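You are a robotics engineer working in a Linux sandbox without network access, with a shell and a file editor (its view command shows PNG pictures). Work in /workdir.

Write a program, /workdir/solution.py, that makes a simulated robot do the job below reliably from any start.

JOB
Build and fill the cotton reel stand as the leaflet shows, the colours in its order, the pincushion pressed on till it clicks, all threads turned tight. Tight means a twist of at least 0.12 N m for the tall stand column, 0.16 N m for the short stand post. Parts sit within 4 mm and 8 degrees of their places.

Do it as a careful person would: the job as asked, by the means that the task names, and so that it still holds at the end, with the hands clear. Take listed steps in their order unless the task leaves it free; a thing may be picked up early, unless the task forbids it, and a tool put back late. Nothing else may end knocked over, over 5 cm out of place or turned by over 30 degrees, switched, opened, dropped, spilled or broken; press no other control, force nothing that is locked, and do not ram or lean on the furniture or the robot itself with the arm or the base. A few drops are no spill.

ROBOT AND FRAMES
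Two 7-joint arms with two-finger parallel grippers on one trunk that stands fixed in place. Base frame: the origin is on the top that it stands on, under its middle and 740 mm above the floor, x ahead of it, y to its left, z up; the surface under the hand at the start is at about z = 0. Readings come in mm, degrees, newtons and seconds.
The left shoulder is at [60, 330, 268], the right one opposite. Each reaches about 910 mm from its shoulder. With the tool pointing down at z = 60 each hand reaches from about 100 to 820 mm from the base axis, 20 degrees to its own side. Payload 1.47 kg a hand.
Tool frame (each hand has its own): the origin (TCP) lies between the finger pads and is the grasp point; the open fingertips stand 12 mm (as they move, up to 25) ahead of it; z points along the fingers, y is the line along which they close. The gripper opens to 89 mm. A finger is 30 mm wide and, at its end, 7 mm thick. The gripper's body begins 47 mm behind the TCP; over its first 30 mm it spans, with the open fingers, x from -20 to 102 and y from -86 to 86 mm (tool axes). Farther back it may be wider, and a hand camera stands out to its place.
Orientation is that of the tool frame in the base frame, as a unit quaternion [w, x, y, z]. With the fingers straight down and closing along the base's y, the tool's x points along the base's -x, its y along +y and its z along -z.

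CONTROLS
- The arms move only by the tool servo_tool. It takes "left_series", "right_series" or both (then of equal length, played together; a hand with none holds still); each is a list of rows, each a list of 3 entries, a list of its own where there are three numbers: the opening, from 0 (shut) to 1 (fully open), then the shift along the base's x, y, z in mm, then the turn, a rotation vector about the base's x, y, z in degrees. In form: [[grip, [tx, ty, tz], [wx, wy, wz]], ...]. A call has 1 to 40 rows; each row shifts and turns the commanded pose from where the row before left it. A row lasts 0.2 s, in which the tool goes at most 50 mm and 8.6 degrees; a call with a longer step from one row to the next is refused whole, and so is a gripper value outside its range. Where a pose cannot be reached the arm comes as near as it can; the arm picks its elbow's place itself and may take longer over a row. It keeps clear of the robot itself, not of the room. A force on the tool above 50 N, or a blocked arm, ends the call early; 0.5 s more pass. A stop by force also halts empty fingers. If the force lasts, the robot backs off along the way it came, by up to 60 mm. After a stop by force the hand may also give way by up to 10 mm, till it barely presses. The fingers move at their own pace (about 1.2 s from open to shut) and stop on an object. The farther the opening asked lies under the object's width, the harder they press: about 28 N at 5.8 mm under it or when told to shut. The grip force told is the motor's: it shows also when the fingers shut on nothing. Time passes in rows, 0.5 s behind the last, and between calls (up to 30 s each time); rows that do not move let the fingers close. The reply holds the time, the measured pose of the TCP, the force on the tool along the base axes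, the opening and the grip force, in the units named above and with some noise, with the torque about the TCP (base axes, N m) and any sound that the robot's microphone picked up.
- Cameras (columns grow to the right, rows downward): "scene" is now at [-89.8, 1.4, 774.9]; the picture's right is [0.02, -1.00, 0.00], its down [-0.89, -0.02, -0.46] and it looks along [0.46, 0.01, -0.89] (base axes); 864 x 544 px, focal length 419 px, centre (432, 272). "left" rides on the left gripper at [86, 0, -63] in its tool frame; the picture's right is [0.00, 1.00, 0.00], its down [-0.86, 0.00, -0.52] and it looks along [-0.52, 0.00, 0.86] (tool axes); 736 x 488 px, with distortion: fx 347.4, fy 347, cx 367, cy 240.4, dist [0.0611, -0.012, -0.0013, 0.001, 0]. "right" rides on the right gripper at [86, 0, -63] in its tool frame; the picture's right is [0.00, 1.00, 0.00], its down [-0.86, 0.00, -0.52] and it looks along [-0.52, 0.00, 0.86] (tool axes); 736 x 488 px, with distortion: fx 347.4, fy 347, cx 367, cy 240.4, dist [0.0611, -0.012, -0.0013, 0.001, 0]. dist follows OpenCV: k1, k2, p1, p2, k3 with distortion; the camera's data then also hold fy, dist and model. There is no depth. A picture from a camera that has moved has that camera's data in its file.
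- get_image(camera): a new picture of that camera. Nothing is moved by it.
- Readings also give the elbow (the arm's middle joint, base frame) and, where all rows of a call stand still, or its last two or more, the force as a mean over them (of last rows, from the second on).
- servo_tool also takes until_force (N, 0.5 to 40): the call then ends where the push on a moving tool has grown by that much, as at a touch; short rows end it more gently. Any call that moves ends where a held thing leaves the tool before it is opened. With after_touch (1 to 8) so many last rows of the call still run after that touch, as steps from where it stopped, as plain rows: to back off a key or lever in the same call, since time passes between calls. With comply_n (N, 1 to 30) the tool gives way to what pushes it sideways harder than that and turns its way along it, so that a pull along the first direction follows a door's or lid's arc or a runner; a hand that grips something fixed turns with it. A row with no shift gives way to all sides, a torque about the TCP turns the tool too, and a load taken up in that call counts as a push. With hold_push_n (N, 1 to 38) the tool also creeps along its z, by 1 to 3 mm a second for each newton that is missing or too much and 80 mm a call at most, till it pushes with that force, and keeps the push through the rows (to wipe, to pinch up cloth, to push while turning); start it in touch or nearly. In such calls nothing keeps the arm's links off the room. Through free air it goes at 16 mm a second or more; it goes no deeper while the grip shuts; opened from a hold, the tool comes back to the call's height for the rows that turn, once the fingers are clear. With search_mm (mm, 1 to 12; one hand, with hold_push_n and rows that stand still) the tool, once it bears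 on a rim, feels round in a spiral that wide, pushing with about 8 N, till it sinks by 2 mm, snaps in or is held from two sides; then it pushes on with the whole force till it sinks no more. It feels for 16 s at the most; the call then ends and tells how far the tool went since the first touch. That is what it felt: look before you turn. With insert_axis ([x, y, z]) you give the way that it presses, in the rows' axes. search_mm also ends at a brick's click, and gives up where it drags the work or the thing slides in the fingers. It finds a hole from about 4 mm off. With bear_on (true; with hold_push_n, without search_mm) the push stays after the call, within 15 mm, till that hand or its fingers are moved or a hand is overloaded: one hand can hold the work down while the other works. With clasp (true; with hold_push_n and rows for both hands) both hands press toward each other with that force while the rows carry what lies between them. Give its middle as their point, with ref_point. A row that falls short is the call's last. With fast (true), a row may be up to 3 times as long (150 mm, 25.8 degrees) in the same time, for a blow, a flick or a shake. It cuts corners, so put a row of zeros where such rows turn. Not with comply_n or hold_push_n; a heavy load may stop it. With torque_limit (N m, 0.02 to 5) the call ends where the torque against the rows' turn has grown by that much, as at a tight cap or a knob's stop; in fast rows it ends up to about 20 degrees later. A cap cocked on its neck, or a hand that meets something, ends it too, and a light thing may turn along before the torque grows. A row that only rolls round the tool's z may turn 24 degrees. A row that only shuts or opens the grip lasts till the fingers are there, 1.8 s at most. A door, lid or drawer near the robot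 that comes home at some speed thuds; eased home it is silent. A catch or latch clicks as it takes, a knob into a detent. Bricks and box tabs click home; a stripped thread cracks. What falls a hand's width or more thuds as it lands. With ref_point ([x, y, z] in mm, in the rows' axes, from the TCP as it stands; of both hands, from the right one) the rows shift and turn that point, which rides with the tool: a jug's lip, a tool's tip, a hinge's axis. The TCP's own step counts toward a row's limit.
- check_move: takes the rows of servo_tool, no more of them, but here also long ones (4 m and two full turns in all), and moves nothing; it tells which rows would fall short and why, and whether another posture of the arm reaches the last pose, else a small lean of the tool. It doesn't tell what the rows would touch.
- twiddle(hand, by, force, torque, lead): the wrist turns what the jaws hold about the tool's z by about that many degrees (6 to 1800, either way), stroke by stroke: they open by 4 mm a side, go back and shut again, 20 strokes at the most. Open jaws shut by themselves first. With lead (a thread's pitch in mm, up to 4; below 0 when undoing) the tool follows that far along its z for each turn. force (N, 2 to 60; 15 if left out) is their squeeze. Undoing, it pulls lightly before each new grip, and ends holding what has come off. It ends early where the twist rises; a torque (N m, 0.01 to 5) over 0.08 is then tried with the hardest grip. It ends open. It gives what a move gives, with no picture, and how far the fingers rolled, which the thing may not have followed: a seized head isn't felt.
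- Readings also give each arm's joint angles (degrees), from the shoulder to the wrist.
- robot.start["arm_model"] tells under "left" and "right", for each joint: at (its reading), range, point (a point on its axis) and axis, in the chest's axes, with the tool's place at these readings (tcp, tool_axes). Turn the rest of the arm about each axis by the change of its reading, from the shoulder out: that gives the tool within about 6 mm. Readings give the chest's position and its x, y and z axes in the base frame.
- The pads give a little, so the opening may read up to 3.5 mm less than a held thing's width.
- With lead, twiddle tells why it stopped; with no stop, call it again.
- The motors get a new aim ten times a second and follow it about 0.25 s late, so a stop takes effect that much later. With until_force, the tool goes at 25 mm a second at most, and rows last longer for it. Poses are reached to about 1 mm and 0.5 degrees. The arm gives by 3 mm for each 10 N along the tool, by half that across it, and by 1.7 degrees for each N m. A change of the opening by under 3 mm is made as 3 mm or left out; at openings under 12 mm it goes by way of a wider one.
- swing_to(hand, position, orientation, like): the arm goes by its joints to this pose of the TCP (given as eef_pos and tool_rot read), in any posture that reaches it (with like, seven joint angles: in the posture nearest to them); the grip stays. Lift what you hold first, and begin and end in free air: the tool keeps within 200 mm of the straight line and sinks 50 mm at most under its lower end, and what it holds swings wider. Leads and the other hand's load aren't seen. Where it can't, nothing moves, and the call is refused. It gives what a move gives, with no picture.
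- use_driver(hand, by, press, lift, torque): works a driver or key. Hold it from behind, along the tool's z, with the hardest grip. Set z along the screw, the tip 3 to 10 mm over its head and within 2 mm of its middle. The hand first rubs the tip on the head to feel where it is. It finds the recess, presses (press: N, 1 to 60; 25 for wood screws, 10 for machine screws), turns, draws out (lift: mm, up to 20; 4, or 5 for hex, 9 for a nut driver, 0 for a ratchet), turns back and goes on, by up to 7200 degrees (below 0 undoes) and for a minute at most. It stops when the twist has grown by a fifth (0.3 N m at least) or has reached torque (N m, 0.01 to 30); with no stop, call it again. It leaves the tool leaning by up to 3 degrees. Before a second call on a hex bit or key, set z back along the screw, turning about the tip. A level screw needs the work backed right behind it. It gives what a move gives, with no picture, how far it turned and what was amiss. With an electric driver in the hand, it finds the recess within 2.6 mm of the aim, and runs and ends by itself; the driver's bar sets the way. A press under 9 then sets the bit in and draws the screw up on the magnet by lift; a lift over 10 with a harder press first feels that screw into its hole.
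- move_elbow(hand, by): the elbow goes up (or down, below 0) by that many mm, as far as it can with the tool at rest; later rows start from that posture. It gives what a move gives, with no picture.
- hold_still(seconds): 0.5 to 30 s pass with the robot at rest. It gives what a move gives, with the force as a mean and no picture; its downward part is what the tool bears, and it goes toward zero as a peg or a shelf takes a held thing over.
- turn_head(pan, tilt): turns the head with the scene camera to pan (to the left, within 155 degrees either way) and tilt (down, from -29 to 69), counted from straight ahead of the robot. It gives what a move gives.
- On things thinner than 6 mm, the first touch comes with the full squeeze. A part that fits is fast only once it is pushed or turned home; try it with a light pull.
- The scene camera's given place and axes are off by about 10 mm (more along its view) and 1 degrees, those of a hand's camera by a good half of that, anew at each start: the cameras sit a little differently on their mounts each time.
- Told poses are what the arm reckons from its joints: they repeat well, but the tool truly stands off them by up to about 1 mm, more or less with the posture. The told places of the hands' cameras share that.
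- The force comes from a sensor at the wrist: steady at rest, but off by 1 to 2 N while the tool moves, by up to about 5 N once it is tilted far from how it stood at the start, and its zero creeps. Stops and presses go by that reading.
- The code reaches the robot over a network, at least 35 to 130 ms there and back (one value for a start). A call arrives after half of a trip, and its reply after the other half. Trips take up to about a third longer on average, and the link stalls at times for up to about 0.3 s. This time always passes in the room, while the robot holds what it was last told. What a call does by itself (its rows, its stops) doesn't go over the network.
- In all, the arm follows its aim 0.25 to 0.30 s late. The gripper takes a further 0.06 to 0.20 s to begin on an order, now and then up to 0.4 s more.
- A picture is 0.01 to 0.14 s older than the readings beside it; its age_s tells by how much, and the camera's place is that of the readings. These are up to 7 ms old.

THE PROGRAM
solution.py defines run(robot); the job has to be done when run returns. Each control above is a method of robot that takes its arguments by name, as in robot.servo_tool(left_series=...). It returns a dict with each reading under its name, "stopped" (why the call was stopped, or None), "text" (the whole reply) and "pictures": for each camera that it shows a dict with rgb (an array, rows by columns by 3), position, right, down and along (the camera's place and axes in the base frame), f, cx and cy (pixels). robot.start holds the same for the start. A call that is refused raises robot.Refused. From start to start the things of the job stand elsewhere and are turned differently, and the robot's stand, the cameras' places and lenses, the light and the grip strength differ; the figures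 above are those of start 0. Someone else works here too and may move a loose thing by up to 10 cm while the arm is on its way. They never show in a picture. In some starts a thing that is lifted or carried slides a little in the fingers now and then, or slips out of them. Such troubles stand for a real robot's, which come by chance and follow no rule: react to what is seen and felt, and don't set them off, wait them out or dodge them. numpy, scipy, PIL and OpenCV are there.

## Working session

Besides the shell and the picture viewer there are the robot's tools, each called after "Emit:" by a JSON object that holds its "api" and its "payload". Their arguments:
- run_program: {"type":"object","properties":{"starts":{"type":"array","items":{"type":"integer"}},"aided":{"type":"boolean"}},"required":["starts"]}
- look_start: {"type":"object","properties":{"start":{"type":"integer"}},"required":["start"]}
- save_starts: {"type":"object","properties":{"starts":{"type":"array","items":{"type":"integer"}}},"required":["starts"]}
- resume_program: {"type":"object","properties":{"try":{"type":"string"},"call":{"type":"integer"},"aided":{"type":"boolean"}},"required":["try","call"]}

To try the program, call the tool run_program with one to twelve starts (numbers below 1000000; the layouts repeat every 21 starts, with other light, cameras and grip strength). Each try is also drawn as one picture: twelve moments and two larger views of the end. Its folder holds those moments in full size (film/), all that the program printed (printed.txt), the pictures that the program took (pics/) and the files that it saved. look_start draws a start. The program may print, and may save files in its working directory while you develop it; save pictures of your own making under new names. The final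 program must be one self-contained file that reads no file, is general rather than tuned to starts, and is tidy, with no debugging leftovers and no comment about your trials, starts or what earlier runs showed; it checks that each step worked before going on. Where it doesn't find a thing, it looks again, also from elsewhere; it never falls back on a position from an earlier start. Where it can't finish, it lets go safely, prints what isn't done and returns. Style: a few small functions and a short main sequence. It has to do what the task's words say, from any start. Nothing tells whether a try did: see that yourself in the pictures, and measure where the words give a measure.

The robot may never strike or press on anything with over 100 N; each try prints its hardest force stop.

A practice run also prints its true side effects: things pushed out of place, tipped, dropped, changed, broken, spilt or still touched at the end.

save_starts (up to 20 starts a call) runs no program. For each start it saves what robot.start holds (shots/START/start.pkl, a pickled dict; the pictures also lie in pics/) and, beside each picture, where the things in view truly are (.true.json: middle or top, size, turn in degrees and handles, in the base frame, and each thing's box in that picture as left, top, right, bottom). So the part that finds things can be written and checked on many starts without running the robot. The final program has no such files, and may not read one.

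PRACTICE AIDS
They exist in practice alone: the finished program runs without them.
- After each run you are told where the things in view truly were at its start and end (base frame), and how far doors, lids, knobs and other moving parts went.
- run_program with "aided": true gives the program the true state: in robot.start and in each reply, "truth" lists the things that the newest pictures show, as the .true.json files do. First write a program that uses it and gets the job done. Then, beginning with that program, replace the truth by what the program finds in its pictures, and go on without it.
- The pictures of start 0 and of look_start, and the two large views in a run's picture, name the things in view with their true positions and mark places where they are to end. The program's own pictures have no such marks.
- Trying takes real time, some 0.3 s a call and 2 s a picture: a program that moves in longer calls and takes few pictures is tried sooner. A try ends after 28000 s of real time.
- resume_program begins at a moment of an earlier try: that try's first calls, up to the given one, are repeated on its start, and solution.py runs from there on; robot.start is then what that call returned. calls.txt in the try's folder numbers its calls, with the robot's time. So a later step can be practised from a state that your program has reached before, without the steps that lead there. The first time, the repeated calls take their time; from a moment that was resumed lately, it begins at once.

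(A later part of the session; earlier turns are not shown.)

Emit:
{"api": "run_program", "payload": {"starts": [44,51,52,56,58,39,23,46], "aided": true}}

```text
start 44: the program ran to its end; ended at 1079 s after 684 calls; force stops 0; side effects: none; picture: runs/033_start44/film.png
truly, at the start (base frame, mm): iron stand foot middle [232.0, 290.0, 16.0], turned 179.0 degrees; brass reel pin middle [273.0, 592.0, 37.0], turned 89.0 degrees; brass reel pin middle [272.0, 558.0, 37.0], turned 89.0 degrees; brass reel pin middle [272.0, 524.0, 37.0], turned 89.0 degrees; brass reel pin middle [271.0, 490.0, 37.0], turned 89.0 degrees; large cotton reel middle [308.0, 102.0, 21.0], turned 45.0 degrees; large cotton reel middle [88.0, 548.0, 21.0], turned 154.0 degrees; large cotton reel middle [175.0, 559.0, 21.0], turned -144.0 degrees; large cotton reel middle [498.0, 311.0, 21.0], turned 162.0 degrees; upper tier plate middle [186.0, 472.0, 21.0], turned 177.0 degrees; small cotton reel middle [169.0, 122.0, 14.0], turned -116.0 degrees; small cotton reel middle [455.0, 187.0, 14.0], turned -167.0 degrees; small cotton reel middle [342.0, 160.0, 14.0], turned 80.0 degrees; small cotton reel middle [393.0, 137.0, 14.0], turned 141.0 degrees; tall stand column middle [77.0, 103.0, 61.0], turned -82.0 degrees; short stand post middle [427.0, -73.0, 31.0], turned 39.0 degrees
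truly, at the end (base frame, mm): iron stand foot middle [232.0, 290.0, 16.0], turned 179.0 degrees; brass reel pin middle [278.0, 335.0, 38.0], turned 14.0 degrees; brass reel pin middle [186.0, 247.0, 38.0], turned -79.0 degrees; brass reel pin middle [276.0, 244.0, 38.0], turned 29.0 degrees; large cotton reel middle [276.0, 245.0, 41.0], turned 88.0 degrees; large cotton reel middle [279.0, 335.0, 41.0], turned 63.0 degrees; large cotton reel middle [187.0, 337.0, 41.0], turned -145.0 degrees; large cotton reel middle [186.0, 248.0, 41.0], turned -19.0 degrees; upper tier plate middle [232.0, 291.0, 126.0], turned 91.0 degrees; small cotton reel middle [255.0, 268.0, 127.0], turned -70.0 degrees; small cotton reel middle [209.0, 268.0, 127.0], turned 97.0 degrees; small cotton reel middle [209.0, 314.0, 127.0], turned -132.0 degrees; small cotton reel middle [254.0, 314.0, 127.0], turned -131.0 degrees; tall stand column middle [232.0, 290.0, 81.0], turned -24.0 degrees; short stand post middle [232.0, 290.0, 162.0], turned 13.0 degrees; pincushion middle [232.0, 290.0, 202.0], turned 140.0 degrees
t405 the brass pin 2 does not go in
t924 the fingers missed the small pink reel 2
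t931 the small pink reel 2 was not where it had been
t1079 the stand is built

start 51: the program ran to its end; ended at 1049 s after 661 calls; force stops 0; side effects: none; picture: runs/033_start51/film.png
truly, at the start (base frame, mm): iron stand foot middle [153.0, -15.0, 16.0], turned 95.0 degrees; brass reel pin middle [381.0, 199.0, 37.0], turned 95.0 degrees; brass reel pin middle [384.0, 165.0, 37.0], turned 95.0 degrees; brass reel pin middle [386.0, 131.0, 37.0], turned 95.0 degrees; brass reel pin middle [389.0, 97.0, 37.0], turned 95.0 degrees; large cotton reel middle [270.0, 147.0, 21.0], turned 173.0 degrees; large cotton reel middle [401.0, -65.0, 21.0], turned 11.0 degrees; large cotton reel middle [344.0, -73.0, 21.0], turned 91.0 degrees; upper tier plate middle [403.0, -174.0, 21.0], turned 170.0 degrees; small cotton reel middle [328.0, 97.0, 14.0], turned -79.0 degrees; small cotton reel middle [315.0, -198.0, 14.0], turned 157.0 degrees; small cotton reel middle [500.0, -39.0, 14.0], turned -115.0 degrees; tall stand column middle [482.0, 193.0, 61.0], turned 49.0 degrees; short stand post middle [361.0, 32.0, 31.0], turned 123.0 degrees; pincushion middle [206.0, -253.0, 18.0], turned 168.0 degrees; pin block middle [385.0, 148.0, 11.0], turned -85.0 degrees
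truly, at the end (base frame, mm): iron stand foot middle [153.0, -15.0, 16.0], turned 95.0 degrees; brass reel pin middle [104.0, 25.0, 38.0], turned -161.0 degrees; brass reel pin middle [112.0, -65.0, 38.0], turned 80.0 degrees; brass reel pin middle [202.0, -56.0, 38.0], turned 152.0 degrees; large cotton reel middle [203.0, -56.0, 41.0], turned 122.0 degrees; large cotton reel middle [104.0, 24.0, 41.0], turned 46.0 degrees; large cotton reel middle [112.0, -66.0, 41.0], turned 126.0 degrees; upper tier plate middle [154.0, -15.0, 126.0], turned -90.0 degrees; small cotton reel middle [176.0, -38.0, 127.0], turned 15.0 degrees; small cotton reel middle [130.0, 9.0, 127.0], turned -107.0 degrees; small cotton reel middle [130.0, -39.0, 127.0], turned -97.0 degrees; tall stand column middle [153.0, -15.0, 81.0], turned 39.0 degrees; short stand post middle [153.0, -15.0, 162.0], turned 107.0 degrees; pincushion middle [153.0, -15.0, 202.0], turned -143.0 degrees
t1049 the stand is built

start 52: the program ran to its end; ended at 1063 s after 625 calls; force stops 0; side effects: none; picture: runs/033_start52/film.png
truly, at the start (base frame, mm): iron stand foot middle [316.0, 53.0, 16.0], turned -73.0 degrees; brass reel pin middle [369.0, 302.0, 37.0], turned 75.0 degrees; brass reel pin middle [360.0, 270.0, 37.0], turned 75.0 degrees; brass reel pin middle [351.0, 237.0, 37.0], turned 75.0 degrees; brass reel pin middle [343.0, 204.0, 37.0], turned 75.0 degrees; large cotton reel middle [287.0, 362.0, 21.0], turned -68.0 degrees; large cotton reel middle [176.0, 280.0, 21.0], turned 137.0 degrees; large cotton reel middle [475.0, 123.0, 21.0], turned -132.0 degrees; upper tier plate middle [465.0, 270.0, 21.0], turned 85.0 degrees; small cotton reel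 middle [134.0, -36.0, 14.0], turned -174.0 degrees; small cotton reel middle [154.0, 23.0, 14.0], turned -7.0 degrees; small cotton reel middle [388.0, -258.0, 14.0], turned -160.0 degrees; tall stand column middle [233.0, 212.0, 61.0], turned 125.0 degrees; short stand post middle [493.0, -24.0, 31.0], turned 72.0 degrees; pincushion middle [170.0, -95.0, 18.0], turned -88.0 degrees; pin block middle [356.0, 253.0, 11.0], turned -105.0 degrees
truly, at the end (base frame, mm): iron stand foot middle [316.0, 53.0, 16.0], turned -73.0 degrees; brass reel pin middle [373.0, 23.0, 38.0], turned 16.0 degrees; brass reel pin middle [286.0, -3.0, 38.0], turned -73.0 degrees; brass reel pin middle [346.0, 110.0, 38.0], turned 77.0 degrees; large cotton reel middle [373.0, 22.0, 41.0], turned -81.0 degrees; large cotton reel middle [346.0, 109.0, 41.0], turned -177.0 degrees; large cotton reel middle [260.0, 83.0, 41.0], turned 52.0 degrees; large cotton reel middle [286.0, -2.0, 41.0], turned -162.0 degrees; upper tier plate middle [316.0, 53.0, 126.0], turned 109.0 degrees; small cotton reel middle [346.0, 39.0, 127.0], turned -152.0 degrees; small cotton reel middle [330.0, 83.0, 127.0], turned -5.0 degrees; small cotton reel middle [302.0, 24.0, 127.0], turned -176.0 degrees; tall stand column middle [316.0, 53.0, 81.0], turned 112.0 degrees; short stand post middle [316.0, 53.0, 162.0], turned 165.0 degrees; pincushion middle [316.0, 53.0, 202.0], turned -56.0 degrees
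t858 the small pink reel 2 was not where it had been
t1063 the stand is built

start 56: the program ran to its end; ended at 1028 s after 610 calls; force stops 0; side effects: none; picture: runs/033_start56/film.png
truly, at the start (base frame, mm): iron stand foot middle [270.0, -30.0, 16.0], turned -93.0 degrees; brass reel pin middle [366.0, 259.0, 37.0], turned 76.0 degrees; brass reel pin middle [357.0, 226.0, 37.0], turned 76.0 degrees; brass reel pin middle [349.0, 193.0, 37.0], turned 76.0 degrees; brass reel pin middle [341.0, 160.0, 37.0], turned 76.0 degrees; large cotton reel middle [488.0, 141.0, 21.0], turned 103.0 degrees; large cotton reel middle [265.0, 129.0, 21.0], turned -110.0 degrees; large cotton reel middle [89.0, 223.0, 21.0], turned -75.0 degrees; large cotton reel middle [167.0, 233.0, 21.0], turned 80.0 degrees; upper tier plate middle [445.0, -21.0, 21.0], turned 168.0 degrees; small cotton reel middle [421.0, 93.0, 14.0], turned 170.0 degrees; small cotton reel middle [237.0, -176.0, 14.0], turned -36.0 degrees; small cotton reel middle [126.0, -20.0, 14.0], turned 30.0 degrees; small cotton reel middle [106.0, -216.0, 14.0], turned 57.0 degrees; tall stand column middle [133.0, 64.0, 61.0], turned 111.0 degrees; short stand post middle [450.0, -295.0, 31.0], turned 81.0 degrees
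truly, at the end (base frame, mm): iron stand foot middle [270.0, -30.0, 16.0], turned -94.0 degrees; brass reel pin middle [312.0, -78.0, 38.0], turned 72.0 degrees; brass reel pin middle [222.0, -72.0, 38.0], turned 57.0 degrees; brass reel pin middle [318.0, 13.0, 38.0], turned 36.0 degrees; large cotton reel middle [313.0, -79.0, 41.0], turned -124.0 degrees; large cotton reel middle [318.0, 13.0, 41.0], turned -174.0 degrees; large cotton reel middle [228.0, 17.0, 41.0], turned 177.0 degrees; large cotton reel middle [222.0, -72.0, 41.0], turned 31.0 degrees; upper tier plate middle [270.0, -30.0, 126.0], turned 179.0 degrees; small cotton reel middle [293.0, -55.0, 127.0], turned 166.0 degrees; small cotton reel middle [293.0, -8.0, 127.0], turned -17.0 degrees; small cotton reel middle [246.0, -6.0, 127.0], turned 71.0 degrees; small cotton reel middle [245.0, -53.0, 127.0], turned -171.0 degrees; tall stand column middle [270.0, -30.0, 81.0], turned 126.0 degrees; short stand post middle [270.0, -30.0, 162.0], turned 73.0 degrees; pincushion middle [270.0, -30.0, 202.0], turned -165.0 degrees
t1028 the stand is built

start 58: the program ran to its end; ended at 1060 s after 654 calls; force stops 0; side effects: none; picture: runs/033_start58/film.png
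truly, at the start (base frame, mm): iron stand foot middle [228.0, 130.0, 16.0], turned -90.0 degrees; brass reel pin middle [296.0, 363.0, 37.0], turned 83.0 degrees; brass reel pin middle [292.0, 329.0, 37.0], turned 83.0 degrees; brass reel pin middle [289.0, 295.0, 37.0], turned 83.0 degrees; brass reel pin middle [285.0, 261.0, 37.0], turned 83.0 degrees; large cotton reel middle [199.0, -19.0, 21.0], turned -155.0 degrees; large cotton reel middle [213.0, 286.0, 21.0], turned -87.0 degrees; large cotton reel middle [283.0, 481.0, 21.0], turned 17.0 degrees; large cotton reel middle [106.0, 425.0, 21.0], turned 168.0 degrees; upper tier plate middle [395.0, 167.0, 21.0], turned 180.0 degrees; small cotton reel middle [64.0, 49.0, 14.0], turned 178.0 degrees; small cotton reel middle [284.0, -21.0, 14.0], turned 27.0 degrees; tall stand column middle [352.0, -19.0, 61.0], turned 103.0 degrees; pincushion middle [343.0, -99.0, 18.0], turned -25.0 degrees; reel stand leaflet middle [594.0, 152.0, 133.0], turned -88.0 degrees; pin block middle [291.0, 312.0, 11.0], turned -97.0 degrees
truly, at the end (base frame, mm): iron stand foot middle [228.0, 130.0, 16.0], turned -90.0 degrees; brass reel pin middle [273.0, 176.0, 38.0], turned 29.0 degrees; brass reel pin middle [183.0, 176.0, 38.0], turned -60.0 degrees; brass reel pin middle [273.0, 85.0, 38.0], turned 92.0 degrees; large cotton reel middle [272.0, 84.0, 41.0], turned -110.0 degrees; large cotton reel middle [274.0, 175.0, 41.0], turned -103.0 degrees; large cotton reel middle [182.0, 175.0, 41.0], turned -28.0 degrees; upper tier plate middle [228.0, 130.0, 126.0], turned -178.0 degrees; small cotton reel middle [204.0, 151.0, 127.0], turned -14.0 degrees; small cotton reel middle [252.0, 108.0, 127.0], turned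 57.0 degrees; small cotton reel middle [251.0, 154.0, 127.0], turned -30.0 degrees; tall stand column middle [228.0, 130.0, 81.0], turned 103.0 degrees; short stand post middle [228.0, 130.0, 162.0], turned -146.0 degrees; pincushion middle [228.0, 130.0, 202.0], turned -9.0 degrees
t426 the large green reel was not where it had been
t652 the fingers missed the short stand post
t666 the fingers missed the short stand post
t1060 the stand is built

start 39: the program ran to its end; ended at 1065 s after 669 calls; force stops 0; side effects: none; picture: runs/033_start39/film.png
truly, at the start (base frame, mm): iron stand foot middle [210.0, 93.0, 16.0], turned -114.0 degrees; brass reel pin middle [360.0, 266.0, 37.0], turned 90.0 degrees; brass reel pin middle [360.0, 232.0, 37.0], turned 90.0 degrees; brass reel pin middle [360.0, 198.0, 37.0], turned 90.0 degrees; brass reel pin middle [361.0, 164.0, 37.0], turned 90.0 degrees; large cotton reel middle [278.0, -115.0, 21.0], turned -96.0 degrees; large cotton reel middle [473.0, 94.0, 21.0], turned -59.0 degrees; large cotton reel middle [419.0, 100.0, 21.0], turned 177.0 degrees; large cotton reel middle [201.0, 285.0, 21.0], turned -67.0 degrees; upper tier plate middle [464.0, -217.0, 21.0], turned 109.0 degrees; small cotton reel middle [455.0, -106.0, 14.0], turned 155.0 degrees; small cotton reel middle [369.0, -194.0, 14.0], turned -149.0 degrees; tall stand column middle [492.0, 28.0, 61.0], turned 96.0 degrees; short stand post middle [351.0, -58.0, 31.0], turned -67.0 degrees; pincushion middle [313.0, -378.0, 18.0], turned 123.0 degrees; pin block middle [360.0, 215.0, 11.0], turned -90.0 degrees
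truly, at the end (base frame, mm): iron stand foot middle [210.0, 93.0, 16.0], turned -114.0 degrees; brass reel pin middle [187.0, 153.0, 38.0], turned 126.0 degrees; brass reel pin middle [150.0, 71.0, 38.0], turned 157.0 degrees; brass reel pin middle [233.0, 34.0, 38.0], turned 81.0 degrees; large cotton reel middle [233.0, 34.0, 41.0], turned -59.0 degrees; large cotton reel middle [270.0, 116.0, 41.0], turned -158.0 degrees; large cotton reel middle [188.0, 153.0, 41.0], turned 168.0 degrees; large cotton reel middle [151.0, 71.0, 41.0], turned -165.0 degrees; upper tier plate middle [211.0, 93.0, 126.0], turned -112.0 degrees; small cotton reel middle [224.0, 63.0, 127.0], turned -94.0 degrees; small cotton reel middle [180.0, 80.0, 127.0], turned 55.0 degrees; small cotton reel middle [199.0, 124.0, 127.0], turned -15.0 degrees; small cotton reel middle [241.0, 107.0, 127.0], turned -143.0 degrees; tall stand column middle [210.0, 93.0, 81.0], turned 102.0 degrees; short stand post middle [210.0, 93.0, 162.0], turned -99.0 degrees
t340 the brass pin 1 does not go in
t1065 the stand is built

start 23: the program ran to its end; ended at 468 s after 288 calls; force stops 0; side effects: none; picture: runs/033_start23/film.png
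truly, at the start (base frame, mm): iron stand foot middle [232.0, 290.0, 16.0], turned 179.0 degrees; brass reel pin middle [273.0, 592.0, 37.0], turned 89.0 degrees; brass reel pin middle [272.0, 558.0, 37.0], turned 89.0 degrees; brass reel pin middle [272.0, 524.0, 37.0], turned 89.0 degrees; brass reel pin middle [271.0, 490.0, 37.0], turned 89.0 degrees; large cotton reel middle [308.0, 102.0, 21.0], turned 45.0 degrees; large cotton reel middle [88.0, 548.0, 21.0], turned 154.0 degrees; large cotton reel middle [175.0, 559.0, 21.0], turned -144.0 degrees; large cotton reel middle [498.0, 311.0, 21.0], turned 162.0 degrees; upper tier plate middle [186.0, 472.0, 21.0], turned 177.0 degrees; small cotton reel middle [455.0, 187.0, 14.0], turned -167.0 degrees; small cotton reel middle [342.0, 160.0, 14.0], turned 80.0 degrees; small cotton reel middle [393.0, 137.0, 14.0], turned 141.0 degrees; tall stand column middle [77.0, 103.0, 61.0], turned -82.0 degrees; short stand post middle [427.0, -73.0, 31.0], turned 39.0 degrees; pincushion middle [353.0, 5.0, 18.0], turned 111.0 degrees
truly, at the end (base frame, mm): iron stand foot middle [232.0, 291.0, 16.0], turned 179.0 degrees; brass reel pin middle [278.0, 335.0, 38.0], turned 14.0 degrees; brass reel pin middle [366.0, 372.0, 32.0], turned 28.0 degrees; large cotton reel middle [308.0, 102.0, 21.0], turned 45.0 degrees; large cotton reel middle [88.0, 548.0, 21.0], turned 154.0 degrees; large cotton reel middle [175.0, 559.0, 21.0], turned -144.0 degrees; large cotton reel middle [498.0, 311.0, 21.0], turned 162.0 degrees; upper tier plate middle [186.0, 472.0, 21.0], turned 177.0 degrees; small cotton reel middle [169.0, 122.0, 14.0], turned -116.0 degrees; small cotton reel middle [455.0, 187.0, 14.0],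 turned -167.0 degrees; small cotton reel middle [342.0, 160.0, 14.0], turned 80.0 degrees; small cotton reel middle [393.0, 137.0, 14.0], turned 141.0 degrees; tall stand column middle [232.0, 291.0, 81.0], turned -26.0 degrees; short stand post middle [427.0, -73.0, 31.0], turned 39.0 degrees; pincushion middle [353.0, 5.0, 18.0], turned 111.0 degrees
t349 the brass pin 2 does not go home
t374 the brass pin 2 does not go home
t386 the brass pin 2 does not go home
t398 the brass pin 2 does not go home
t418 the brass pin 2 does not go home
t430 the brass pin 2 does not go home
t442 the brass pin 2 does not go home
t468 not done: brass pin 2, brass pin 3, brass pin 4, large green reel, large blue reel, large yellow reel, large red reel, upper tier plate, short stand post, small white reel 1, small pink reel 2, small white reel 2, small pink reel 1, pincushion

start 46: the program ran to its end; ended at 1064 s after 674 calls; force stops 0; side effects: none; picture: runs/033_start46/film.png
truly, at the start (base frame, mm): iron stand foot middle [277.0, -10.0, 16.0], turned -93.0 degrees; brass reel pin middle [364.0, 251.0, 37.0], turned 84.0 degrees; brass reel pin middle [360.0, 217.0, 37.0], turned 84.0 degrees; brass reel pin middle [356.0, 184.0, 37.0], turned 84.0 degrees; brass reel pin middle [352.0, 150.0, 37.0], turned 84.0 degrees; large cotton reel middle [444.0, 115.0, 21.0], turned -77.0 degrees; upper tier plate middle [436.0, -2.0, 21.0], turned -178.0 degrees; small cotton reel middle [354.0, -226.0, 14.0], turned -170.0 degrees; small cotton reel middle [78.0, -185.0, 14.0], turned -119.0 degrees; small cotton reel middle [407.0, -226.0, 14.0], turned -76.0 degrees; tall stand column middle [375.0, -163.0, 61.0], turned -134.0 degrees; short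 stand post middle [419.0, -100.0, 31.0], turned -77.0 degrees; pincushion middle [336.0, -293.0, 18.0], turned -57.0 degrees; pin block middle [358.0, 200.0, 11.0], turned -96.0 degrees; reel stand leaflet middle [638.0, -16.0, 133.0], turned -89.0 degrees
truly, at the end (base frame, mm): iron stand foot middle [277.0, -10.0, 16.0], turned -93.0 degrees; brass reel pin middle [319.0, -58.0, 38.0], turned 87.0 degrees; brass reel pin middle [229.0, -53.0, 38.0], turned 57.0 degrees; brass reel pin middle [234.0, 38.0, 38.0], turned 86.0 degrees; large cotton reel middle [319.0, -58.0, 41.0], turned -180.0 degrees; large cotton reel middle [325.0, 32.0, 41.0], turned -2.0 degrees; large cotton reel middle [234.0, 38.0, 41.0], turned 178.0 degrees; large cotton reel middle [230.0, -53.0, 41.0], turned -65.0 degrees; upper tier plate middle [277.0, -10.0, 126.0], turned 178.0 degrees; small cotton reel middle [298.0, -35.0, 127.0], turned 141.0 degrees; small cotton reel middle [252.0, -33.0, 127.0], turned 83.0 degrees; small cotton reel middle [254.0, 14.0, 127.0], turned -77.0 degrees; small cotton reel middle [301.0, 13.0, 127.0], turned -34.0 degrees; tall stand column middle [277.0, -10.0, 81.0], turned -108.0 degrees; short stand post middle [277.0, -10.0, 162.0], turned -85.0 degrees
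t430 the brass pin 3 does not go in
t619 the large red reel was not where it had been
t1064 the stand is built
```

```bash
cd /workdir && python3 dev/sumlog.py 033; grep -v " image " runs/033_start23/log.txt | awk '/FETCH.*pin 2/{f=1} f' | cut -c1-160 | head -75
```

```text
033_start23 | L:stacol (AIM held e0.52 SLID[ 0.7 -0.2 -2.3] [0. 0. 0.]) x1 | L:pin1 x4 | L:pin2 (AIM held e0.57 SLID[ 1.8  2.7 -1.4] [ 1.8 -1.1  0. ]) x1 <<the brass pin 2 does not go home>> | L:pin2 x3 <<the brass pin 2 does not go home>> | L:pin2 (AIM held e0.59 SLID[-0.2  0.3 -0.6] [0. 0. 0.]) x1 <<the brass pin 2 does not go home>> | L:pin2 x1 <<the brass pin 2 does not go home>> | L:pin2 x2 <<the brass pin 2 does not go home>> | L:pin2 x1 <<the brass pin 2 does not go home>> | L:pin2 x1 <<the brass pin 2 does not go home>> PUT_DOWN <<not done: brass pin 2, brass pin 3, brass pin 4, large green reel, lar>> wall 646 cpu 45
033_start39 | L:stacol x1 | L:pin1 x9 <<the brass pin 1 does not go in>> | L:pin1 x1 (HOV bras e0.69 c0.11) | L:pin2 x1 | L:pin3 x1 | L:pin4 x1 | R:greree x1 | R:bluree x1 | L:yelree x1 | L:redree x1 | R:tiepla x1 (SEE foot e0.3 c0.34) | L:stapos (AIM tall e0.42 c0.0) x1 (HOV smal e0.57 c0.08) | R:ree1 x1 | R:ree2 x1 | L:ree2 x1 | R:ree1 x1 | R:rigpin x1 <<the stand is built>> wall 1567 cpu 67
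033_start44 | L:stacol x1 | L:pin1 x1 | L:pin2 x9 <<the brass pin 2 does not go in>> | L:pin2 x2 | L:pin3 (AIM held e0.72 SLID[ 0.2 -2.3 -0.5] [0. 0. 0.]) x3 | L:pin4 x1 | L:greree x1 | R:bluree (AIM bras e0.67 c0.1) x1 | L:yelree x1 | L:redree x1 | L:tiepla x1 | L:stapos (AIM tall e0.5 c0.0) x1 | L:ree1 x1 <<the fingers missed the small pink reel 2>> (HOV smal e0.02 c0.0) <<the small pink reel 2 was not where it had been>> | L:ree2 x1 | L:ree2 x1 | L:ree1 x1 | L:lefpin (AIM held e0.69 SLID[-1.2  0.4 -1.3] [0. 0. 0.]) x1 <<the stand is built>> wall 1598 cpu 76
033_start46 | R:stacol x1 | R:pin1 x1 (HOV bras e0.64 c0.09) | L:pin2 x1 (HOV bras e0.65 c0.08) (HOV bras e0.64 c0.06) | L:pin3 (INS held e0.72 SLID[-0.1  0.1 -1.2] [0. 0. 0.]) x9 <<the brass pin 3 does not go in>> | L:pin3 x1 | L:pin4 x1 | L:greree x1 | R:bluree (AIM bras e0.73 c0.06) x1 | R:yelree x1 (HOV larg e0.01 c0.0) <<the large red reel was not where it had been>> | L:redree x1 | L:tiepla x1 (SEE foot e0.32 c0.35) | R:stapos (AIM tall e0.54 c0.0) x1 (HOV smal e0.57 c0.09) | R:ree1 x1 | R:ree2 x1 | L:ree2 x1 | R:ree1 x1 | R:rigpin x1 <<the stand is built>> wall 1692 cpu 80
033_start51 | L:stacol x1 | L:pin1 x1 (SEE bras e0.69 c0.06) | L:pin2 x1 | R:pin3 x1 | R:pin4 x1 | L:greree (AIM bras e0.69 c0.11) x1 | R:bluree x1 | R:yelree x1 | L:redree x1 | R:tiepla (AIM held e0.47 SLID[-0.   0.2 -6. ] [-0.  -0.   1.8]) x1 (SEE foot e0.31 c0.29) (SEE foot e0.31 c0.29) | R:stapos (AIM tall e0.49 c0.0) x1 | R:ree1 x7 | L:ree2 x1 (HOV smal e0.57 c-0.05) | L:ree2 x3 | R:ree1 x1 | R:rigpin x1 <<the stand is built>> wall 1691 cpu 76
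033_start52 | L:stacol x1 | L:pin1 x1 | L:pin2 x1 | L:pin3 x1 | L:pin4 (INS held e0.73 SLID[-0.6  0.9 -1. ] [0. 0. 0.]) x2 | L:greree x1 | L:bluree x1 | R:yelree x1 | L:redree x1 | L:tiepla x1 | L:stapos (AIM tall e0.45 c0.0) x1 | R:ree1 x1 (HOV smal e0.01 c0.0) <<the small pink reel 2 was not where it had been>> | R:ree2 x1 | L:ree2 x1 | R:ree1 x1 | L:lefpin x1 <<the stand is built>> wall 1578 cpu 69
033_start56 | L:stacol x1 | R:pin1 x1 (HOV bras e0.61 c0.11) | L:pin2 x1 (HOV bras e0.63 c0.1) (HOV bras e0.63 c0.07) | L:pin3 x1 | L:pin4 x1 | L:greree x1 | L:bluree x1 | L:yelree x1 | L:redree x1 | R:tiepla x1 (SEE foot e0.31 c0.31) | R:stapos (AIM tall e0.53 c0.0) x1 | R:ree1 (AIM held e0.53 SLID[-0.1 -1.1  1.7] [0. 0. 0.]) x3 | L:ree2 x1 | R:ree2 x1 | R:ree1 x1 | R:rigpin x1 <<the stand is built>> wall 1550 cpu 70
033_start58 | L:stacol x1 | L:pin1 x1 | L:pin2 (INS held e0.75 SLID[ 0.1  0.6 -0.4] [0. 0. 0.]) x3 (HOV bras e0.63 c0.09) | L:pin3 x1 | L:pin4 x1 (HOV larg e-0.0 c0.0) <<the large green reel was not where it had been>> | L:greree x1 | R:bluree x1 | L:yelree (INS foot e0.46 c0.07) x1 | L:redree x1 | L:tiepla x1 <<the fingers missed the short stand post>> <<the fingers missed the short stand post>> | R:stapos (AIM tall e0.42 c0.0) x1 (HOV smal e0.46 c0.08) | L:ree1 x1 | L:ree2 x1 | R:ree2 x1 | R:ree1 x1 | L:lefpin x1 <<the stand is built>> wall 1696 cpu 74
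FETCH t320 brass pin 2 brass pin 2
   #163 t322 servo l [277.1 333.9 300.1] f [ 0.1 -0.1 -0.3] tz -0.01 w 16.0    
   #164 t325 swing l [273.4 560.1 300.4] f [-0.2  0.2 -0.2] tz 0.01 w 16.0    [-32 -24 -18 126   3  88  41]
HOVER t325 brass pin 2 brass pin 2
   grip left cost 15.0 180 15 tilt 0 dir 0 [272.6 558.1  37. ]
   #166 t327 servo l [272.1 562.2 165.9] f [-0.2  0.2  0.2] tz 0.00 w 20.7    
   fit pin block 2+1 d [-0.   0.4  0. ] [ 0.   0.  -0.1] e0.50 c0.79 
   fit brass pin 2 2+0 d [-0.1 -4.2 -0. ] [0. 0. 0.] e0.52 c0.38 true-est [-0.5  3.6  0. ] tilt 0
   #169 t329 servo l [272.8 557.8 106.6] f [-0.2  0.3  0.3] tz 0.01 w 20.7    
   fit pin block 2+1 d [ 0.1 -0.6  0. ] [ 0.   0.  -0.1] e0.44 c0.76 
   fit brass pin 2 2+0 d [-0.1  0.4  0. ] [0. 0. 0.] e0.50 c0.44 true-est [-0.6  3.8  0. ] tilt 0
   #172 t332 servo l [273.2 558.   78.3] f [-0.4  0.1  0.1] tz 0.01 w 20.7 5    
   #173 t333 servo l [272.4 557.1  71.2] f [-0.2  0.3  0.3] tz 0.01 w 20.7 5    
   #174 t335 servo l [272.4 557.2  71.2] f [-0.1  0.3  0.3] tz 0.00 w 6.8    
   #175 t336 servo l [272.8 557.1 101.6] f [-0.3  0.4 -0.5] tz 0.01 w 6.8    
AIM t336 left brass pin 2
   #176 t338 servo l [272.6 557.1 299.3] f [-0.2 -0.4 -0.5] tz 0.01 w 6.8    
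   #177 t339 swing l [188.6 339.  299.9] f [-0.1  0.4 -0.2] tz 0.01 w 6.8    [-25 -62   1 148  10 107  37]
   #179 t341 servo l [189.3 339.3 128.4] f [-0.2  0.1 -0.1] tz 0.00 w 6.8    
   held brass pin 2 [ 1.8  2.7 -1.4] [ 1.8 -1.1  0. ] e0.57 true-est [1.1 1.6 0.9] tilt 0 SLID
   fit foot 2+1 d [0.4 0.4 0. ] [0. 0. 0.] e0.55 c0.58 true-est [-0.3 -0.2  6. ] tilt 0 dyaw -0.4
INSERT t342 left brass pin 2
   #182 t343 servo l [188.7 338.4 101.2] f [-0.1  0.3 -0.1] tz 0.01 w 6.8    
   #183 t344 servo l [188.7 338.5  91.2] f [-0.2  0.4 -0.2] tz 0.01 w 6.8    
   #184 t346 servo l [188.8 338.5  84.5] f [-0.4 -0.4  0. ] tz 0.02 w 6.8 3 stopped in row 6 (left hand): touch   
   #185 t347 servo l [189.1 338.3  80.7] f [-0.2 -1.4  0.5] tz 0.00 w 6.8 6    
   #186 t348 servo l [189.  338.3  80.6] f [ 0.2 -1.2  0.1] tz 0.00 w 6.8 6    
   #187 t349 servo l [189.  338.3  80.6] f [ 0.1 -1.1  0. ] tz 0.00 w 6.8 6    
PRINT the brass pin 2 does not go home
AIM t349 left brass pin 2
   #188 t350 servo l [189.  339.  299.8] f [-0.1  0.5 -0.3] tz 0.01 w 6.8    
   #189 t352 swing l [189.2 339.1 299.9] f [-0.1  0.3 -0.3] tz 0.01 w 6.8    [-26 -61   1 147  10 108  36]
   #191 t353 servo l [188.3 338.2 129.8] f [-0.5  0.5  0. ] tz 0.03 w 6.8    
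   held brass pin 2 [ 0.  -0.8 -0. ] [0. 0. 0.] e0.58 true-est [0.9 2.4 1.7] tilt 3 
   fit foot 2+1 d [ 0.  -0.6  0. ] [ 0.  0. -0.] e0.56 c0.57 true-est [-0.3  0.4  6. ] tilt 0 dyaw -0.4
INSERT t354 left brass pin 2
   #194 t355 servo l [189.  338.6 101.5] f [-0.2  0.5  0.1] tz 0.03 w 6.8    
   #195 t357 servo l [188.5 339.1  91.6] f [-0.2  0.2 -0.1] tz 0.01 w 6.8    
   #196 t358 servo l [188.7 339.   84.7] f [-0.3 -0.2  0. ] tz 0.01 w 6.8 3 stopped in row 5 (left hand): touch   
   #197 t360 servo l [189.1 338.8 100.9] f [-0.1  0.3 -0.3] tz 0.01 w 6.8    
   held brass pin 2 [-0.1 -0.1 -0. ] [0. 0. 0.] e0.58 true-est [1.2 2.  1.7] tilt 3 
   fit foot 2+1 d [ 0.  -0.1  0. ] [0.  0.  0.1] e0.55 c0.65 true-est [-0.4  0.6  6. ] tilt 0 dyaw -0.5
   #200 t362 servo l [188.9 340.4 101.8] f [-0.2  0.1 -0.3] tz 0.01 w 6.8    
   #201 t363 servo l [189.8 340.6  91.4] f [-0.1  0.2  0. ] tz 0.01 w 6.8    
   #202 t365 servo l [190.2 340.3  85.9] f [-0.2  0.3  0.5] tz 0.00 w 6.8 3 stopped in row 5 (left hand): touch   
   #203 t366 servo l [190.3 340.2 102.2] f [-0.1  0.4 -0.2] tz 0.01 w 6.8    
   held brass pin 2 [ 0.2  0.1 -0. ] [0. 0. 0.] e0.59 true-est [1.  2.5 1.6] tilt 3 
   fit foot 2+1 d [0.1 0.1 0. ] [ 0.  0. -0.] e0.55 c0.64 true-est [-0.5  0.5  6. ] tilt 0 dyaw -0.5
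   #206 t368 servo l [187.8 337.8 101.8] f [-0.2  0.2 -0.5] tz 0.01 w 6.8    
   #207 t369 servo l [188.4 338.1  90.9] f [-0.1  0.3  0.1] tz 0.01 w 6.8    
   #208 t371 servo l [188.4 338.1  84.1] f [0.5 0.3 0.1] tz 0.02 w 6.8 3    
   #209 t372 servo l [188.4 338.   84.1] f [0.7 0.4 0.3] tz 0.02 w 6.8 6    
   #210 t373 servo l [188.4 338.   84.2] f [0.7 0.2 0.3] tz 0.02 w 6.8 6    
   #211 t374 servo l [188.3 338.   84.2] f [0.8 0.2 0.4] tz 0.02 w 6.8 6    
PRINT the brass pin 2 does not go home
AIM t374 left brass pin 2
   #212 t375 servo l [187.3 338.4 298.8] f [-0.3  0.  -0.5] tz 0.01 w 6.8    
   #213 t377 swing l [188.5 339.  300.5] f [-0.2  0.2 -0.4] tz 0.01 w 6.8    [-25 -61   0 147  10 108  36]
   #215 t378 servo l [188.6 338.7 129. ] f [-0.2  0.1  0.2] tz 0.01 w 6.8    
   held brass pin 2 [-0.2  0.3 -0.6] [0. 0. 0.] e0.59 true-est [0.9 1.6 2.1] tilt 2 SLID
   fit foot 2+1 d [-0.2  0.5  0. ] [0. 0. 0.] e0.53 c0.59 true-est [-0.3 -0.   6. ] tilt 0 dyaw -0.5
INSERT t379 left brass pin 2
   #218 t380 servo l [189.5 338.9 102.8] f [-0.2  0.4 -0.2] tz 0.02 w 6.8    
   #219 t382 servo l [188.4 338.8  91.6] f [ 0.1  0.2 -0.3] tz 0.01 w 6.8    
   #220 t384 servo l [188.9 338.1  81.8] f [-0.3 -0.3 -0.3] tz 0.02 w 6.8 3    
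   #221 t384 servo l [189.  338.1  81.9] f [-0.3 -0.2 -0.3] tz 0.01 w 6.8 6    
   #222 t385 servo l [189.1 338.1  82. ] f [-0.3 -0.3 -0.2] tz 0.02 w 6.8 6    
   #223 t386 servo l [189.1 338.1  82. ] f [-0.2 -0.3 -0.2] tz 0.01 w 6.8 6    
PRINT the brass pin 2 does not go home
AIM t386 left brass pin 2
   #224 t388 servo l [188.6 338.7 299.5] f [ 0.   0.2 -0.1] tz 0.00 w 6.8    
   #225 t389 swing l [188.7 338.8 300. ] f [ 0.   0.3 -0.4] tz 0.00 w 6.8    [-26 -61   1 147  10 108  36]
   #227 t390 servo l [188.4 339.1 129.8] f [ 0.2  0.2 -0.4] tz 0.00 w 6.8    
   held brass pin 2 [ 0.2 -0.2 -0. ] [0. 0. 0.] e0.61 true-est [0.6 2.3 2.1] tilt 2 
   fit foot 2+1 d [-0.1  0.   0. ] [ 0.  0. -0.] e0.54 c0.58 true-est [-0.2 -0.1  6. ] tilt 0 dyaw -0.5
```

```bash
cd /workdir && grep -v " image " runs/033_start39/log.txt | awk '/FETCH.*pin 1/{f=1} f' | cut -c1-160 | head -110
```

```text
FETCH t260 brass pin 1 brass pin 1
   #109 t263 servo l [210.1  93.6 300.5] f [-0.1  0.  -0.5] tz 0.00 w 34.3    
   #110 t265 swing l [360.8 265.7 299.9] f [ 0.   0.2 -0.2] tz 0.00 w 34.3    [ 15 -34  -2 136  -1  78 -62]
HOVER t265 brass pin 1 brass pin 1
   grip left cost 1.6 15 0 tilt 0 dir 0 [360.3 265.5  37. ]
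   #112 t267 servo l [359.8 265.5 162.7] f [-0.4  0.6 -0.6] tz 0.00 w 20.4    
   fit pin block 2+1 d [0.8 0.2 0. ] [ 0.  0. -0.] e0.55 c0.70 true-est [-1.1  0.2  0. ] tilt 0 dyaw 0.0
   fit brass pin 1 2+0 d [0.  0.1 0. ] [0. 0. 0.] e0.59 c0.14 true-est [-1.1  0.2  0. ] tilt 0
   #115 t269 servo l [361.6 266.4 103. ] f [ 0.4  0.4 -0.4] tz 0.01 w 20.4    
   fit pin block 2+1 d [ 0.1 -0.4  0. ] [0.  0.  0.3] e0.55 c0.64 true-est [-1.1  0.6  0. ] tilt 0 dyaw -0.3
   fit brass pin 1 2+0 d [-0.   0.1  0. ] [0. 0. 0.] e0.66 c0.15 true-est [-0.9  0.4  0. ] tilt 0
   #118 t272 servo l [360.8 265.7  76.2] f [ 0.2  0.2 -0.4] tz 0.01 w 20.4 5    
   #119 t273 servo l [360.4 265.5  68.3] f [ 0.   0.4 -0.3] tz 0.01 w 20.4 5    
   #120 t274 servo l [360.4 265.5  68.3] f [-0.1  0.4 -0.2] tz 0.01 w 6.7    
   #121 t276 servo l [360.9 265.5  98.1] f [ 0.   0.3 -1. ] tz 0.01 w 6.7    
AIM t276 left brass pin 1
   #122 t278 servo l [361.  265.6 300. ] f [ 0.1 -0.2 -0.3] tz 0.01 w 6.7    
   #123 t280 swing l [270.1 116.  300.1] f [ 0.1  0.6 -0.7] tz 0.00 w 6.7    [ 61 -36 -12 137  -7  79  44]
   #125 t282 servo l [270.6 116.3 125. ] f [-0.2  0.5 -0.6] tz 0.01 w 6.7    
   held brass pin 1 [ 0.2 -0.  -0. ] [0. 0. 0.] e0.62 true-est [-0.1 -0.1  0.2] tilt 0 
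   fit foot 2+1 d [-0.5 -0.2  0. ] [0.  0.  0.1] e0.60 c0.68 true-est [-0.2  0.1  6. ] tilt 0 dyaw -0.0
INSERT t283 left brass pin 1
   #128 t284 servo l [269.9 116.1  97.7] f [-0.2  0.3 -0.9] tz 0.00 w 6.7    
   #129 t286 servo l [269.5 115.9  86.9] f [ 0.   0.2 -0.5] tz 0.01 w 6.7    
   #130 t287 servo l [270.4 115.5  81.1] f [ 0.   0.5 -0.9] tz 0.00 w 6.7 3 stopped in row 5 (left hand): touch   
   #131 t288 servo l [270.6 115.6  97.8] f [ 0.2  0.3 -0.5] tz 0.00 w 6.7    
   held brass pin 1 [-0.2  0.1 -0. ] [0. 0. 0.] e0.66 true-est [-0.2  0.2  0. ] tilt 0 
   fit foot 2+1 d [-0.4  0.3  0. ] [0. 0. 0.] e0.63 c0.66 true-est [ 0.3 -0.2  6. ] tilt 0 dyaw -0.0
   #134 t291 servo l [271.3 115.5  97.1] f [-0.4  0.2 -0.7] tz 0.00 w 6.7    
   #135 t292 servo l [270.4 115.7  87.5] f [-0.3  0.2 -0.7] tz 0.01 w 6.7    
   #136 t293 servo l [270.3 115.7  81.9] f [-0.1  0.4 -0.4] tz 0.01 w 6.7 3 stopped in row 5 (left hand): touch   
   #137 t295 servo l [271.  115.6  97.4] f [-0.2  0.1 -1.1] tz 0.00 w 6.7    
   held brass pin 1 [ 0.2 -0.   0. ] [0. 0. 0.] e0.66 true-est [-0.4  0.3  0. ] tilt 0 
   fit foot 2+1 d [ 0.1 -0.3  0. ] [0.  0.  0.1] e0.62 c0.66 true-est [0.2 0.  6. ] tilt 0 dyaw -0.1
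   #140 t297 servo l [268.9 116.1  97.1] f [-0.1  0.1 -1.1] tz -0.01 w 6.7    
   #141 t298 servo l [267.7 116.1  87.2] f [-0.2  0.2 -0.8] tz 0.01 w 6.7    
   #142 t300 servo l [268.4 115.7  82.4] f [ 0.8  0.  -0.3] tz 0.00 w 6.7 3 stopped in row 5 (left hand): touch   
   #143 t301 servo l [267.9 116.   97.7] f [-0.2  0.1 -0.8] tz 0.00 w 6.7    
   held brass pin 1 [ 0.  -0.1 -0. ] [0. 0. 0.] e0.67 true-est [-0.5 -0.1 -0.4] tilt 0 
   fit foot 2+1 d [-0.2 -0.   0. ] [ 0.  0. -0.] e0.63 c0.65 true-est [0.3 0.1 6. ] tilt 0 dyaw -0.1
   #146 t303 servo l [269.5 114.9  97.6] f [-0.2  0.1 -0.9] tz 0.00 w 6.7    
   #147 t304 servo l [269.4 115.   87.3] f [-0.3  0.2 -0.6] tz 0.01 w 6.7    
   #148 t306 servo l [269.6 114.8  83.2] f [-0.6  0.2 -0.6] tz 0.00 w 6.7 3 stopped in row 5 (left hand): touch   
   #149 t307 servo l [269.6 114.5  98.7] f [-0.2  0.2 -0.8] tz 0.00 w 6.7    
   held brass pin 1 [0. 0. 0.] [0. 0. 0.] e0.68 true-est [-0.8  0.5 -0.1] tilt 0 
   fit foot 2+1 d [ 0.5  0.2 -0. ] [ 0.  0. -0.] e0.62 c0.66 true-est [-0.2 -0.2  6. ] tilt 0 dyaw -0.1
   #152 t309 servo l [269.5 116.2  97.6] f [-0.2  0.4 -0.7] tz 0.00 w 6.7    
   #153 t311 servo l [270.7 117.2  87.3] f [-0.3  0.2 -0.5] tz 0.00 w 6.7    
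   #154 t312 servo l [270.2 116.6  81. ] f [-0.2 -1.5 -1.2] tz 0.01 w 6.7 3 stopped in row 5 (left hand): touch   
   #155 t313 servo l [270.1 118.1  97.4] f [-0.2  0.2 -0.9] tz 0.01 w 6.7    
   held brass pin 1 [ 0.2 -0.  -0. ] [0. 0. 0.] e0.66 true-est [-0.3  0.   0. ] tilt 0 
   fit foot 2+1 d [-0.1 -0.2  0. ] [0.  0.  0.2] e0.61 c0.67 true-est [-0.1  0.   6. ] tilt 0 dyaw -0.3
   #158 t316 servo l [271.1 113.9  97.3] f [-0.5  0.1 -0.8] tz 0.01 w 6.7    
   #159 t317 servo l [270.6 115.4  87.6] f [-0.1  0.1 -0.6] tz 0.01 w 6.7    
   #160 t318 servo l [270.6 116.   81.1] f [-2.4  0.4 -1.2] tz 0.00 w 6.7 3 stopped in row 5 (left hand): touch   
   #161 t320 servo l [271.2 115.3  97.9] f [ 0.   0.2 -0.8] tz 0.00 w 6.7    
   held brass pin 1 [-0.2  0.1  0. ] [0. 0. 0.] e0.66 true-est [-0.3  0.5 -0.1] tilt 0 
   fit foot 2+1 d [-0.2  0.1  0. ] [ 0.   0.  -0.2] e0.62 c0.67 true-est [ 0.1 -0.1  6. ] tilt 0 dyaw -0.0
   #164 t322 servo l [267.8 117.   97. ] f [ 0.1 -0.2 -0.4] tz 0.00 w 6.7    
   #165 t323 servo l [268.  116.8  87.7] f [-0.3  0.5 -0.4] tz 0.01 w 6.7    
   #166 t325 servo l [269.1 116.5  81.2] f [ 1.5 -0.8 -0.1] tz 0.01 w 6.7 3 stopped in row 6 (left hand): touch   
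   #167 t326 servo l [267.6 117.4  97.2] f [-0.2  0.3 -0.8] tz 0.00 w 6.7    
   held brass pin 1 [ 0. -0. -0.] [0. 0. 0.] e0.66 true-est [ 0.1 -0.4  0.3] tilt 0 
   fit foot 2+1 d [0.  0.2 0. ] [0.  0.  0.3] e0.62 c0.65 true-est [ 0.1 -0.3  6. ] tilt 0 dyaw -0.3
   #170 t328 servo l [272.4 116.4  97.7] f [ 0.  -0.1 -0.5] tz 0.00 w 6.7    
   #171 t330 servo l [271.  116.5  87.3] f [-0.1  0.2 -0.3] tz 0.01 w 6.7    
   #172 t331 servo l [270.4 116.4  81.6] f [-0.7 -0.1 -0.4] tz 0.00 w 6.7 3 stopped in row 5 (left hand): touch   
   #173 t332 servo l [271.3 116.8  97.8] f [-0.2  0.3 -1. ] tz 0.01 w 6.7    
   held brass pin 1 [ 0. -0. -0.] [0. 0. 0.] e0.65 true-est [-0.6  0.2 -0.2] tilt 0 
   fit foot 2+1 d [ 0.2 -0.2  0. ] [ 0.   0.  -0.3] e0.62 c0.66 true-est [-0.1 -0.1  6. ] tilt 0 dyaw -0.0
   #176 t334 servo l [267.5 115.   97.5] f [ 0.   0.5 -0.5] tz 0.00 w 6.7    
   #177 t336 servo l [267.7 114.8  86.9] f [-0.1  0.1 -0.5] tz 0.01 w 6.7    
   #178 t338 servo l [268.7 115.6  81.9] f [ 0.7  0.3 -0.2] tz 0.02 w 6.7 3 stopped in row 6 (left hand): touch   
   #179 t339 servo l [267.5 114.9  97.8] f [ 0.1  0.1 -0.5] tz 0.01 w 6.7    
   held brass pin 1 [-0.1  0.   0. ] [0. 0. 0.] e0.67 true-est [-0.7 -0.1 -0.3] tilt 0 
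   fit foot 2+1 d [-0.1 -0.   0. ] [0.  0.  0.1] e0.62 c0.66 true-est [ 0.1 -0.1  6. ] tilt 0 dyaw -0.2
PRINT the brass pin 1 does not go in
AIM t340 left brass pin 1
   #182 t342 servo l [267.5 115.2 300.8] f [ 0.1  0.  -0.5] tz 0.00 w 6.7    
   #183 t343 swing l [269.8 115.9 299.5] f [-0.1  0.3 -0.3] tz 0.00 w 6.7    [ 54 -36  -6 137  -4  79  41]
   #185 t344 servo l [268.8 116.9 125.7] f [-0.1  0.3 -0.5] tz 0.01 w 6.7    
   held brass pin 1 [-0.1  0.1 -0. ] [0. 0. 0.] e0.61 true-est [0.  0.3 0.5] tilt 0 
   fit foot 2+1 d [0.4 0.1 0. ] [ 0.  0. -0.] e0.59 c0.68 true-est [-0.3 -0.2  6. ] tilt 0 dyaw -0.1
INSERT t345 left brass pin 1
   #188 t346 servo l [269.5 116.9  97.2] f [-0.2  0.1 -0.3] tz 0.01 w 6.7    
   #189 t348 servo l [269.5 115.3  87.7] f [ 0.1  0.3 -0.4] tz 0.01 w 6.7    
   #190 t349 servo l [269.7 115.6  75.9] f [-0.6  0.3 -0.4] tz 0.01 w 6.7 3    
   #191 t351 servo l [270.  115.7  69.2] f [-0.2  0.3  0.2] tz 0.01 w 6.7 6 stopped in row 3 (left hand): touch   
   fit foot 2+1 d [-0.3  0.1  0. ] [0.  0.  0.2] e0.57 c0.60 true-est [-0.  -0.3  6. ] tilt 0 dyaw -0.3
   #194 t353 servo l [269.8 116.7  69.1] f [-0.1  0.  -0.2] tz 0.01 w 16.1    
SEEN_IN_PLACE t353 left brass pin 1
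   #195 t354 servo l [269.4 115.9  99. ] f [-0.2  0.2 -0.4] tz 0.01 w 16.1    
   #196 t355 servo l [269.6 116.3 154.3] f [ 0.3  0.1 -0.7] tz 0.01 w 16.1    
   fit foot 2+1 d [-0.2 -0.2  0. ] [ 0.  0. -0.] e0.61 c0.69 true-est [ 0.1 -0.   6. ] tilt 0 dyaw -0.2
   fit brass pin 1 0+2 d [0. 0. 0.] [0.5 0.4 0. ] e0.59 c0.74 true-est [0.3 0.1 0. ] tilt 0
FETCH t356 brass pin 2 brass pin 2
   #199 t359 servo l [269.4 116.1 300.6] f [-0.2  0.5 -0.6] tz 0.00 w 16.1    
   #200 t361 swing l [361.2 231.6 300.2] f [-0.1  0.  -0.4] tz 0.01 w 16.1    [ 23 -32  -4 134  -2  78 -54]
HOVER t361 brass pin 2 brass pin 2
   grip left cost 3.2 15 0 tilt 0 dir 0 [361.1 231.4  37. ]
   #202 t363 servo l [360.3 230.7 162.5] f [ 0.  -0.1 -0.1] tz 0.00 w 20.9    
   fit pin block 2+1 d [-0.4  0.1  0. ] [ 0.   0.  -0.2] e0.58 c0.74 true-est [0.3 0.5 0. ] tilt 0 dyaw -0.1
   fit brass pin 2 2+0 d [0.1 0.  0. ] [0. 0. 0.] e0.65 c0.12 true-est [0.2 0.5 0. ] tilt 0
   #205 t365 servo l [361.2 232.5 103.5] f [0.1 0.2 0.5] tz 0.01 w 20.9    
   fit pin block 2+1 d [ 0.3  0.1 -0. ] [0.  0.  0.1] e0.57 c0.68 true-est [0.  0.4 0. ] tilt 0 dyaw -0.1
   fit brass pin 2 2+0 d [-0.1  0.3 -0. ] [0. 0. 0.] e0.69 c0.11 true-est [0.1 0.1 0. ] tilt 0
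   #208 t368 servo l [361.4 231.9  75.7] f [ 0.1  0.1 -0.1] tz 0.01 w 20.9 5    
   #209 t370 servo l [361.  231.8  67.8] f [ 0.   0.1 -0.3] tz 0.00 w 20.9 5    
   #210 t371 servo l [360.9 231.9  67.8] f [ 0.  -0.2 -0.5] tz 0.01 w 6.7    
   #211 t372 servo l [361.7 232.   98.5] f [-0.1 -0.2 -0.3] tz 0.00 w 6.7    
```

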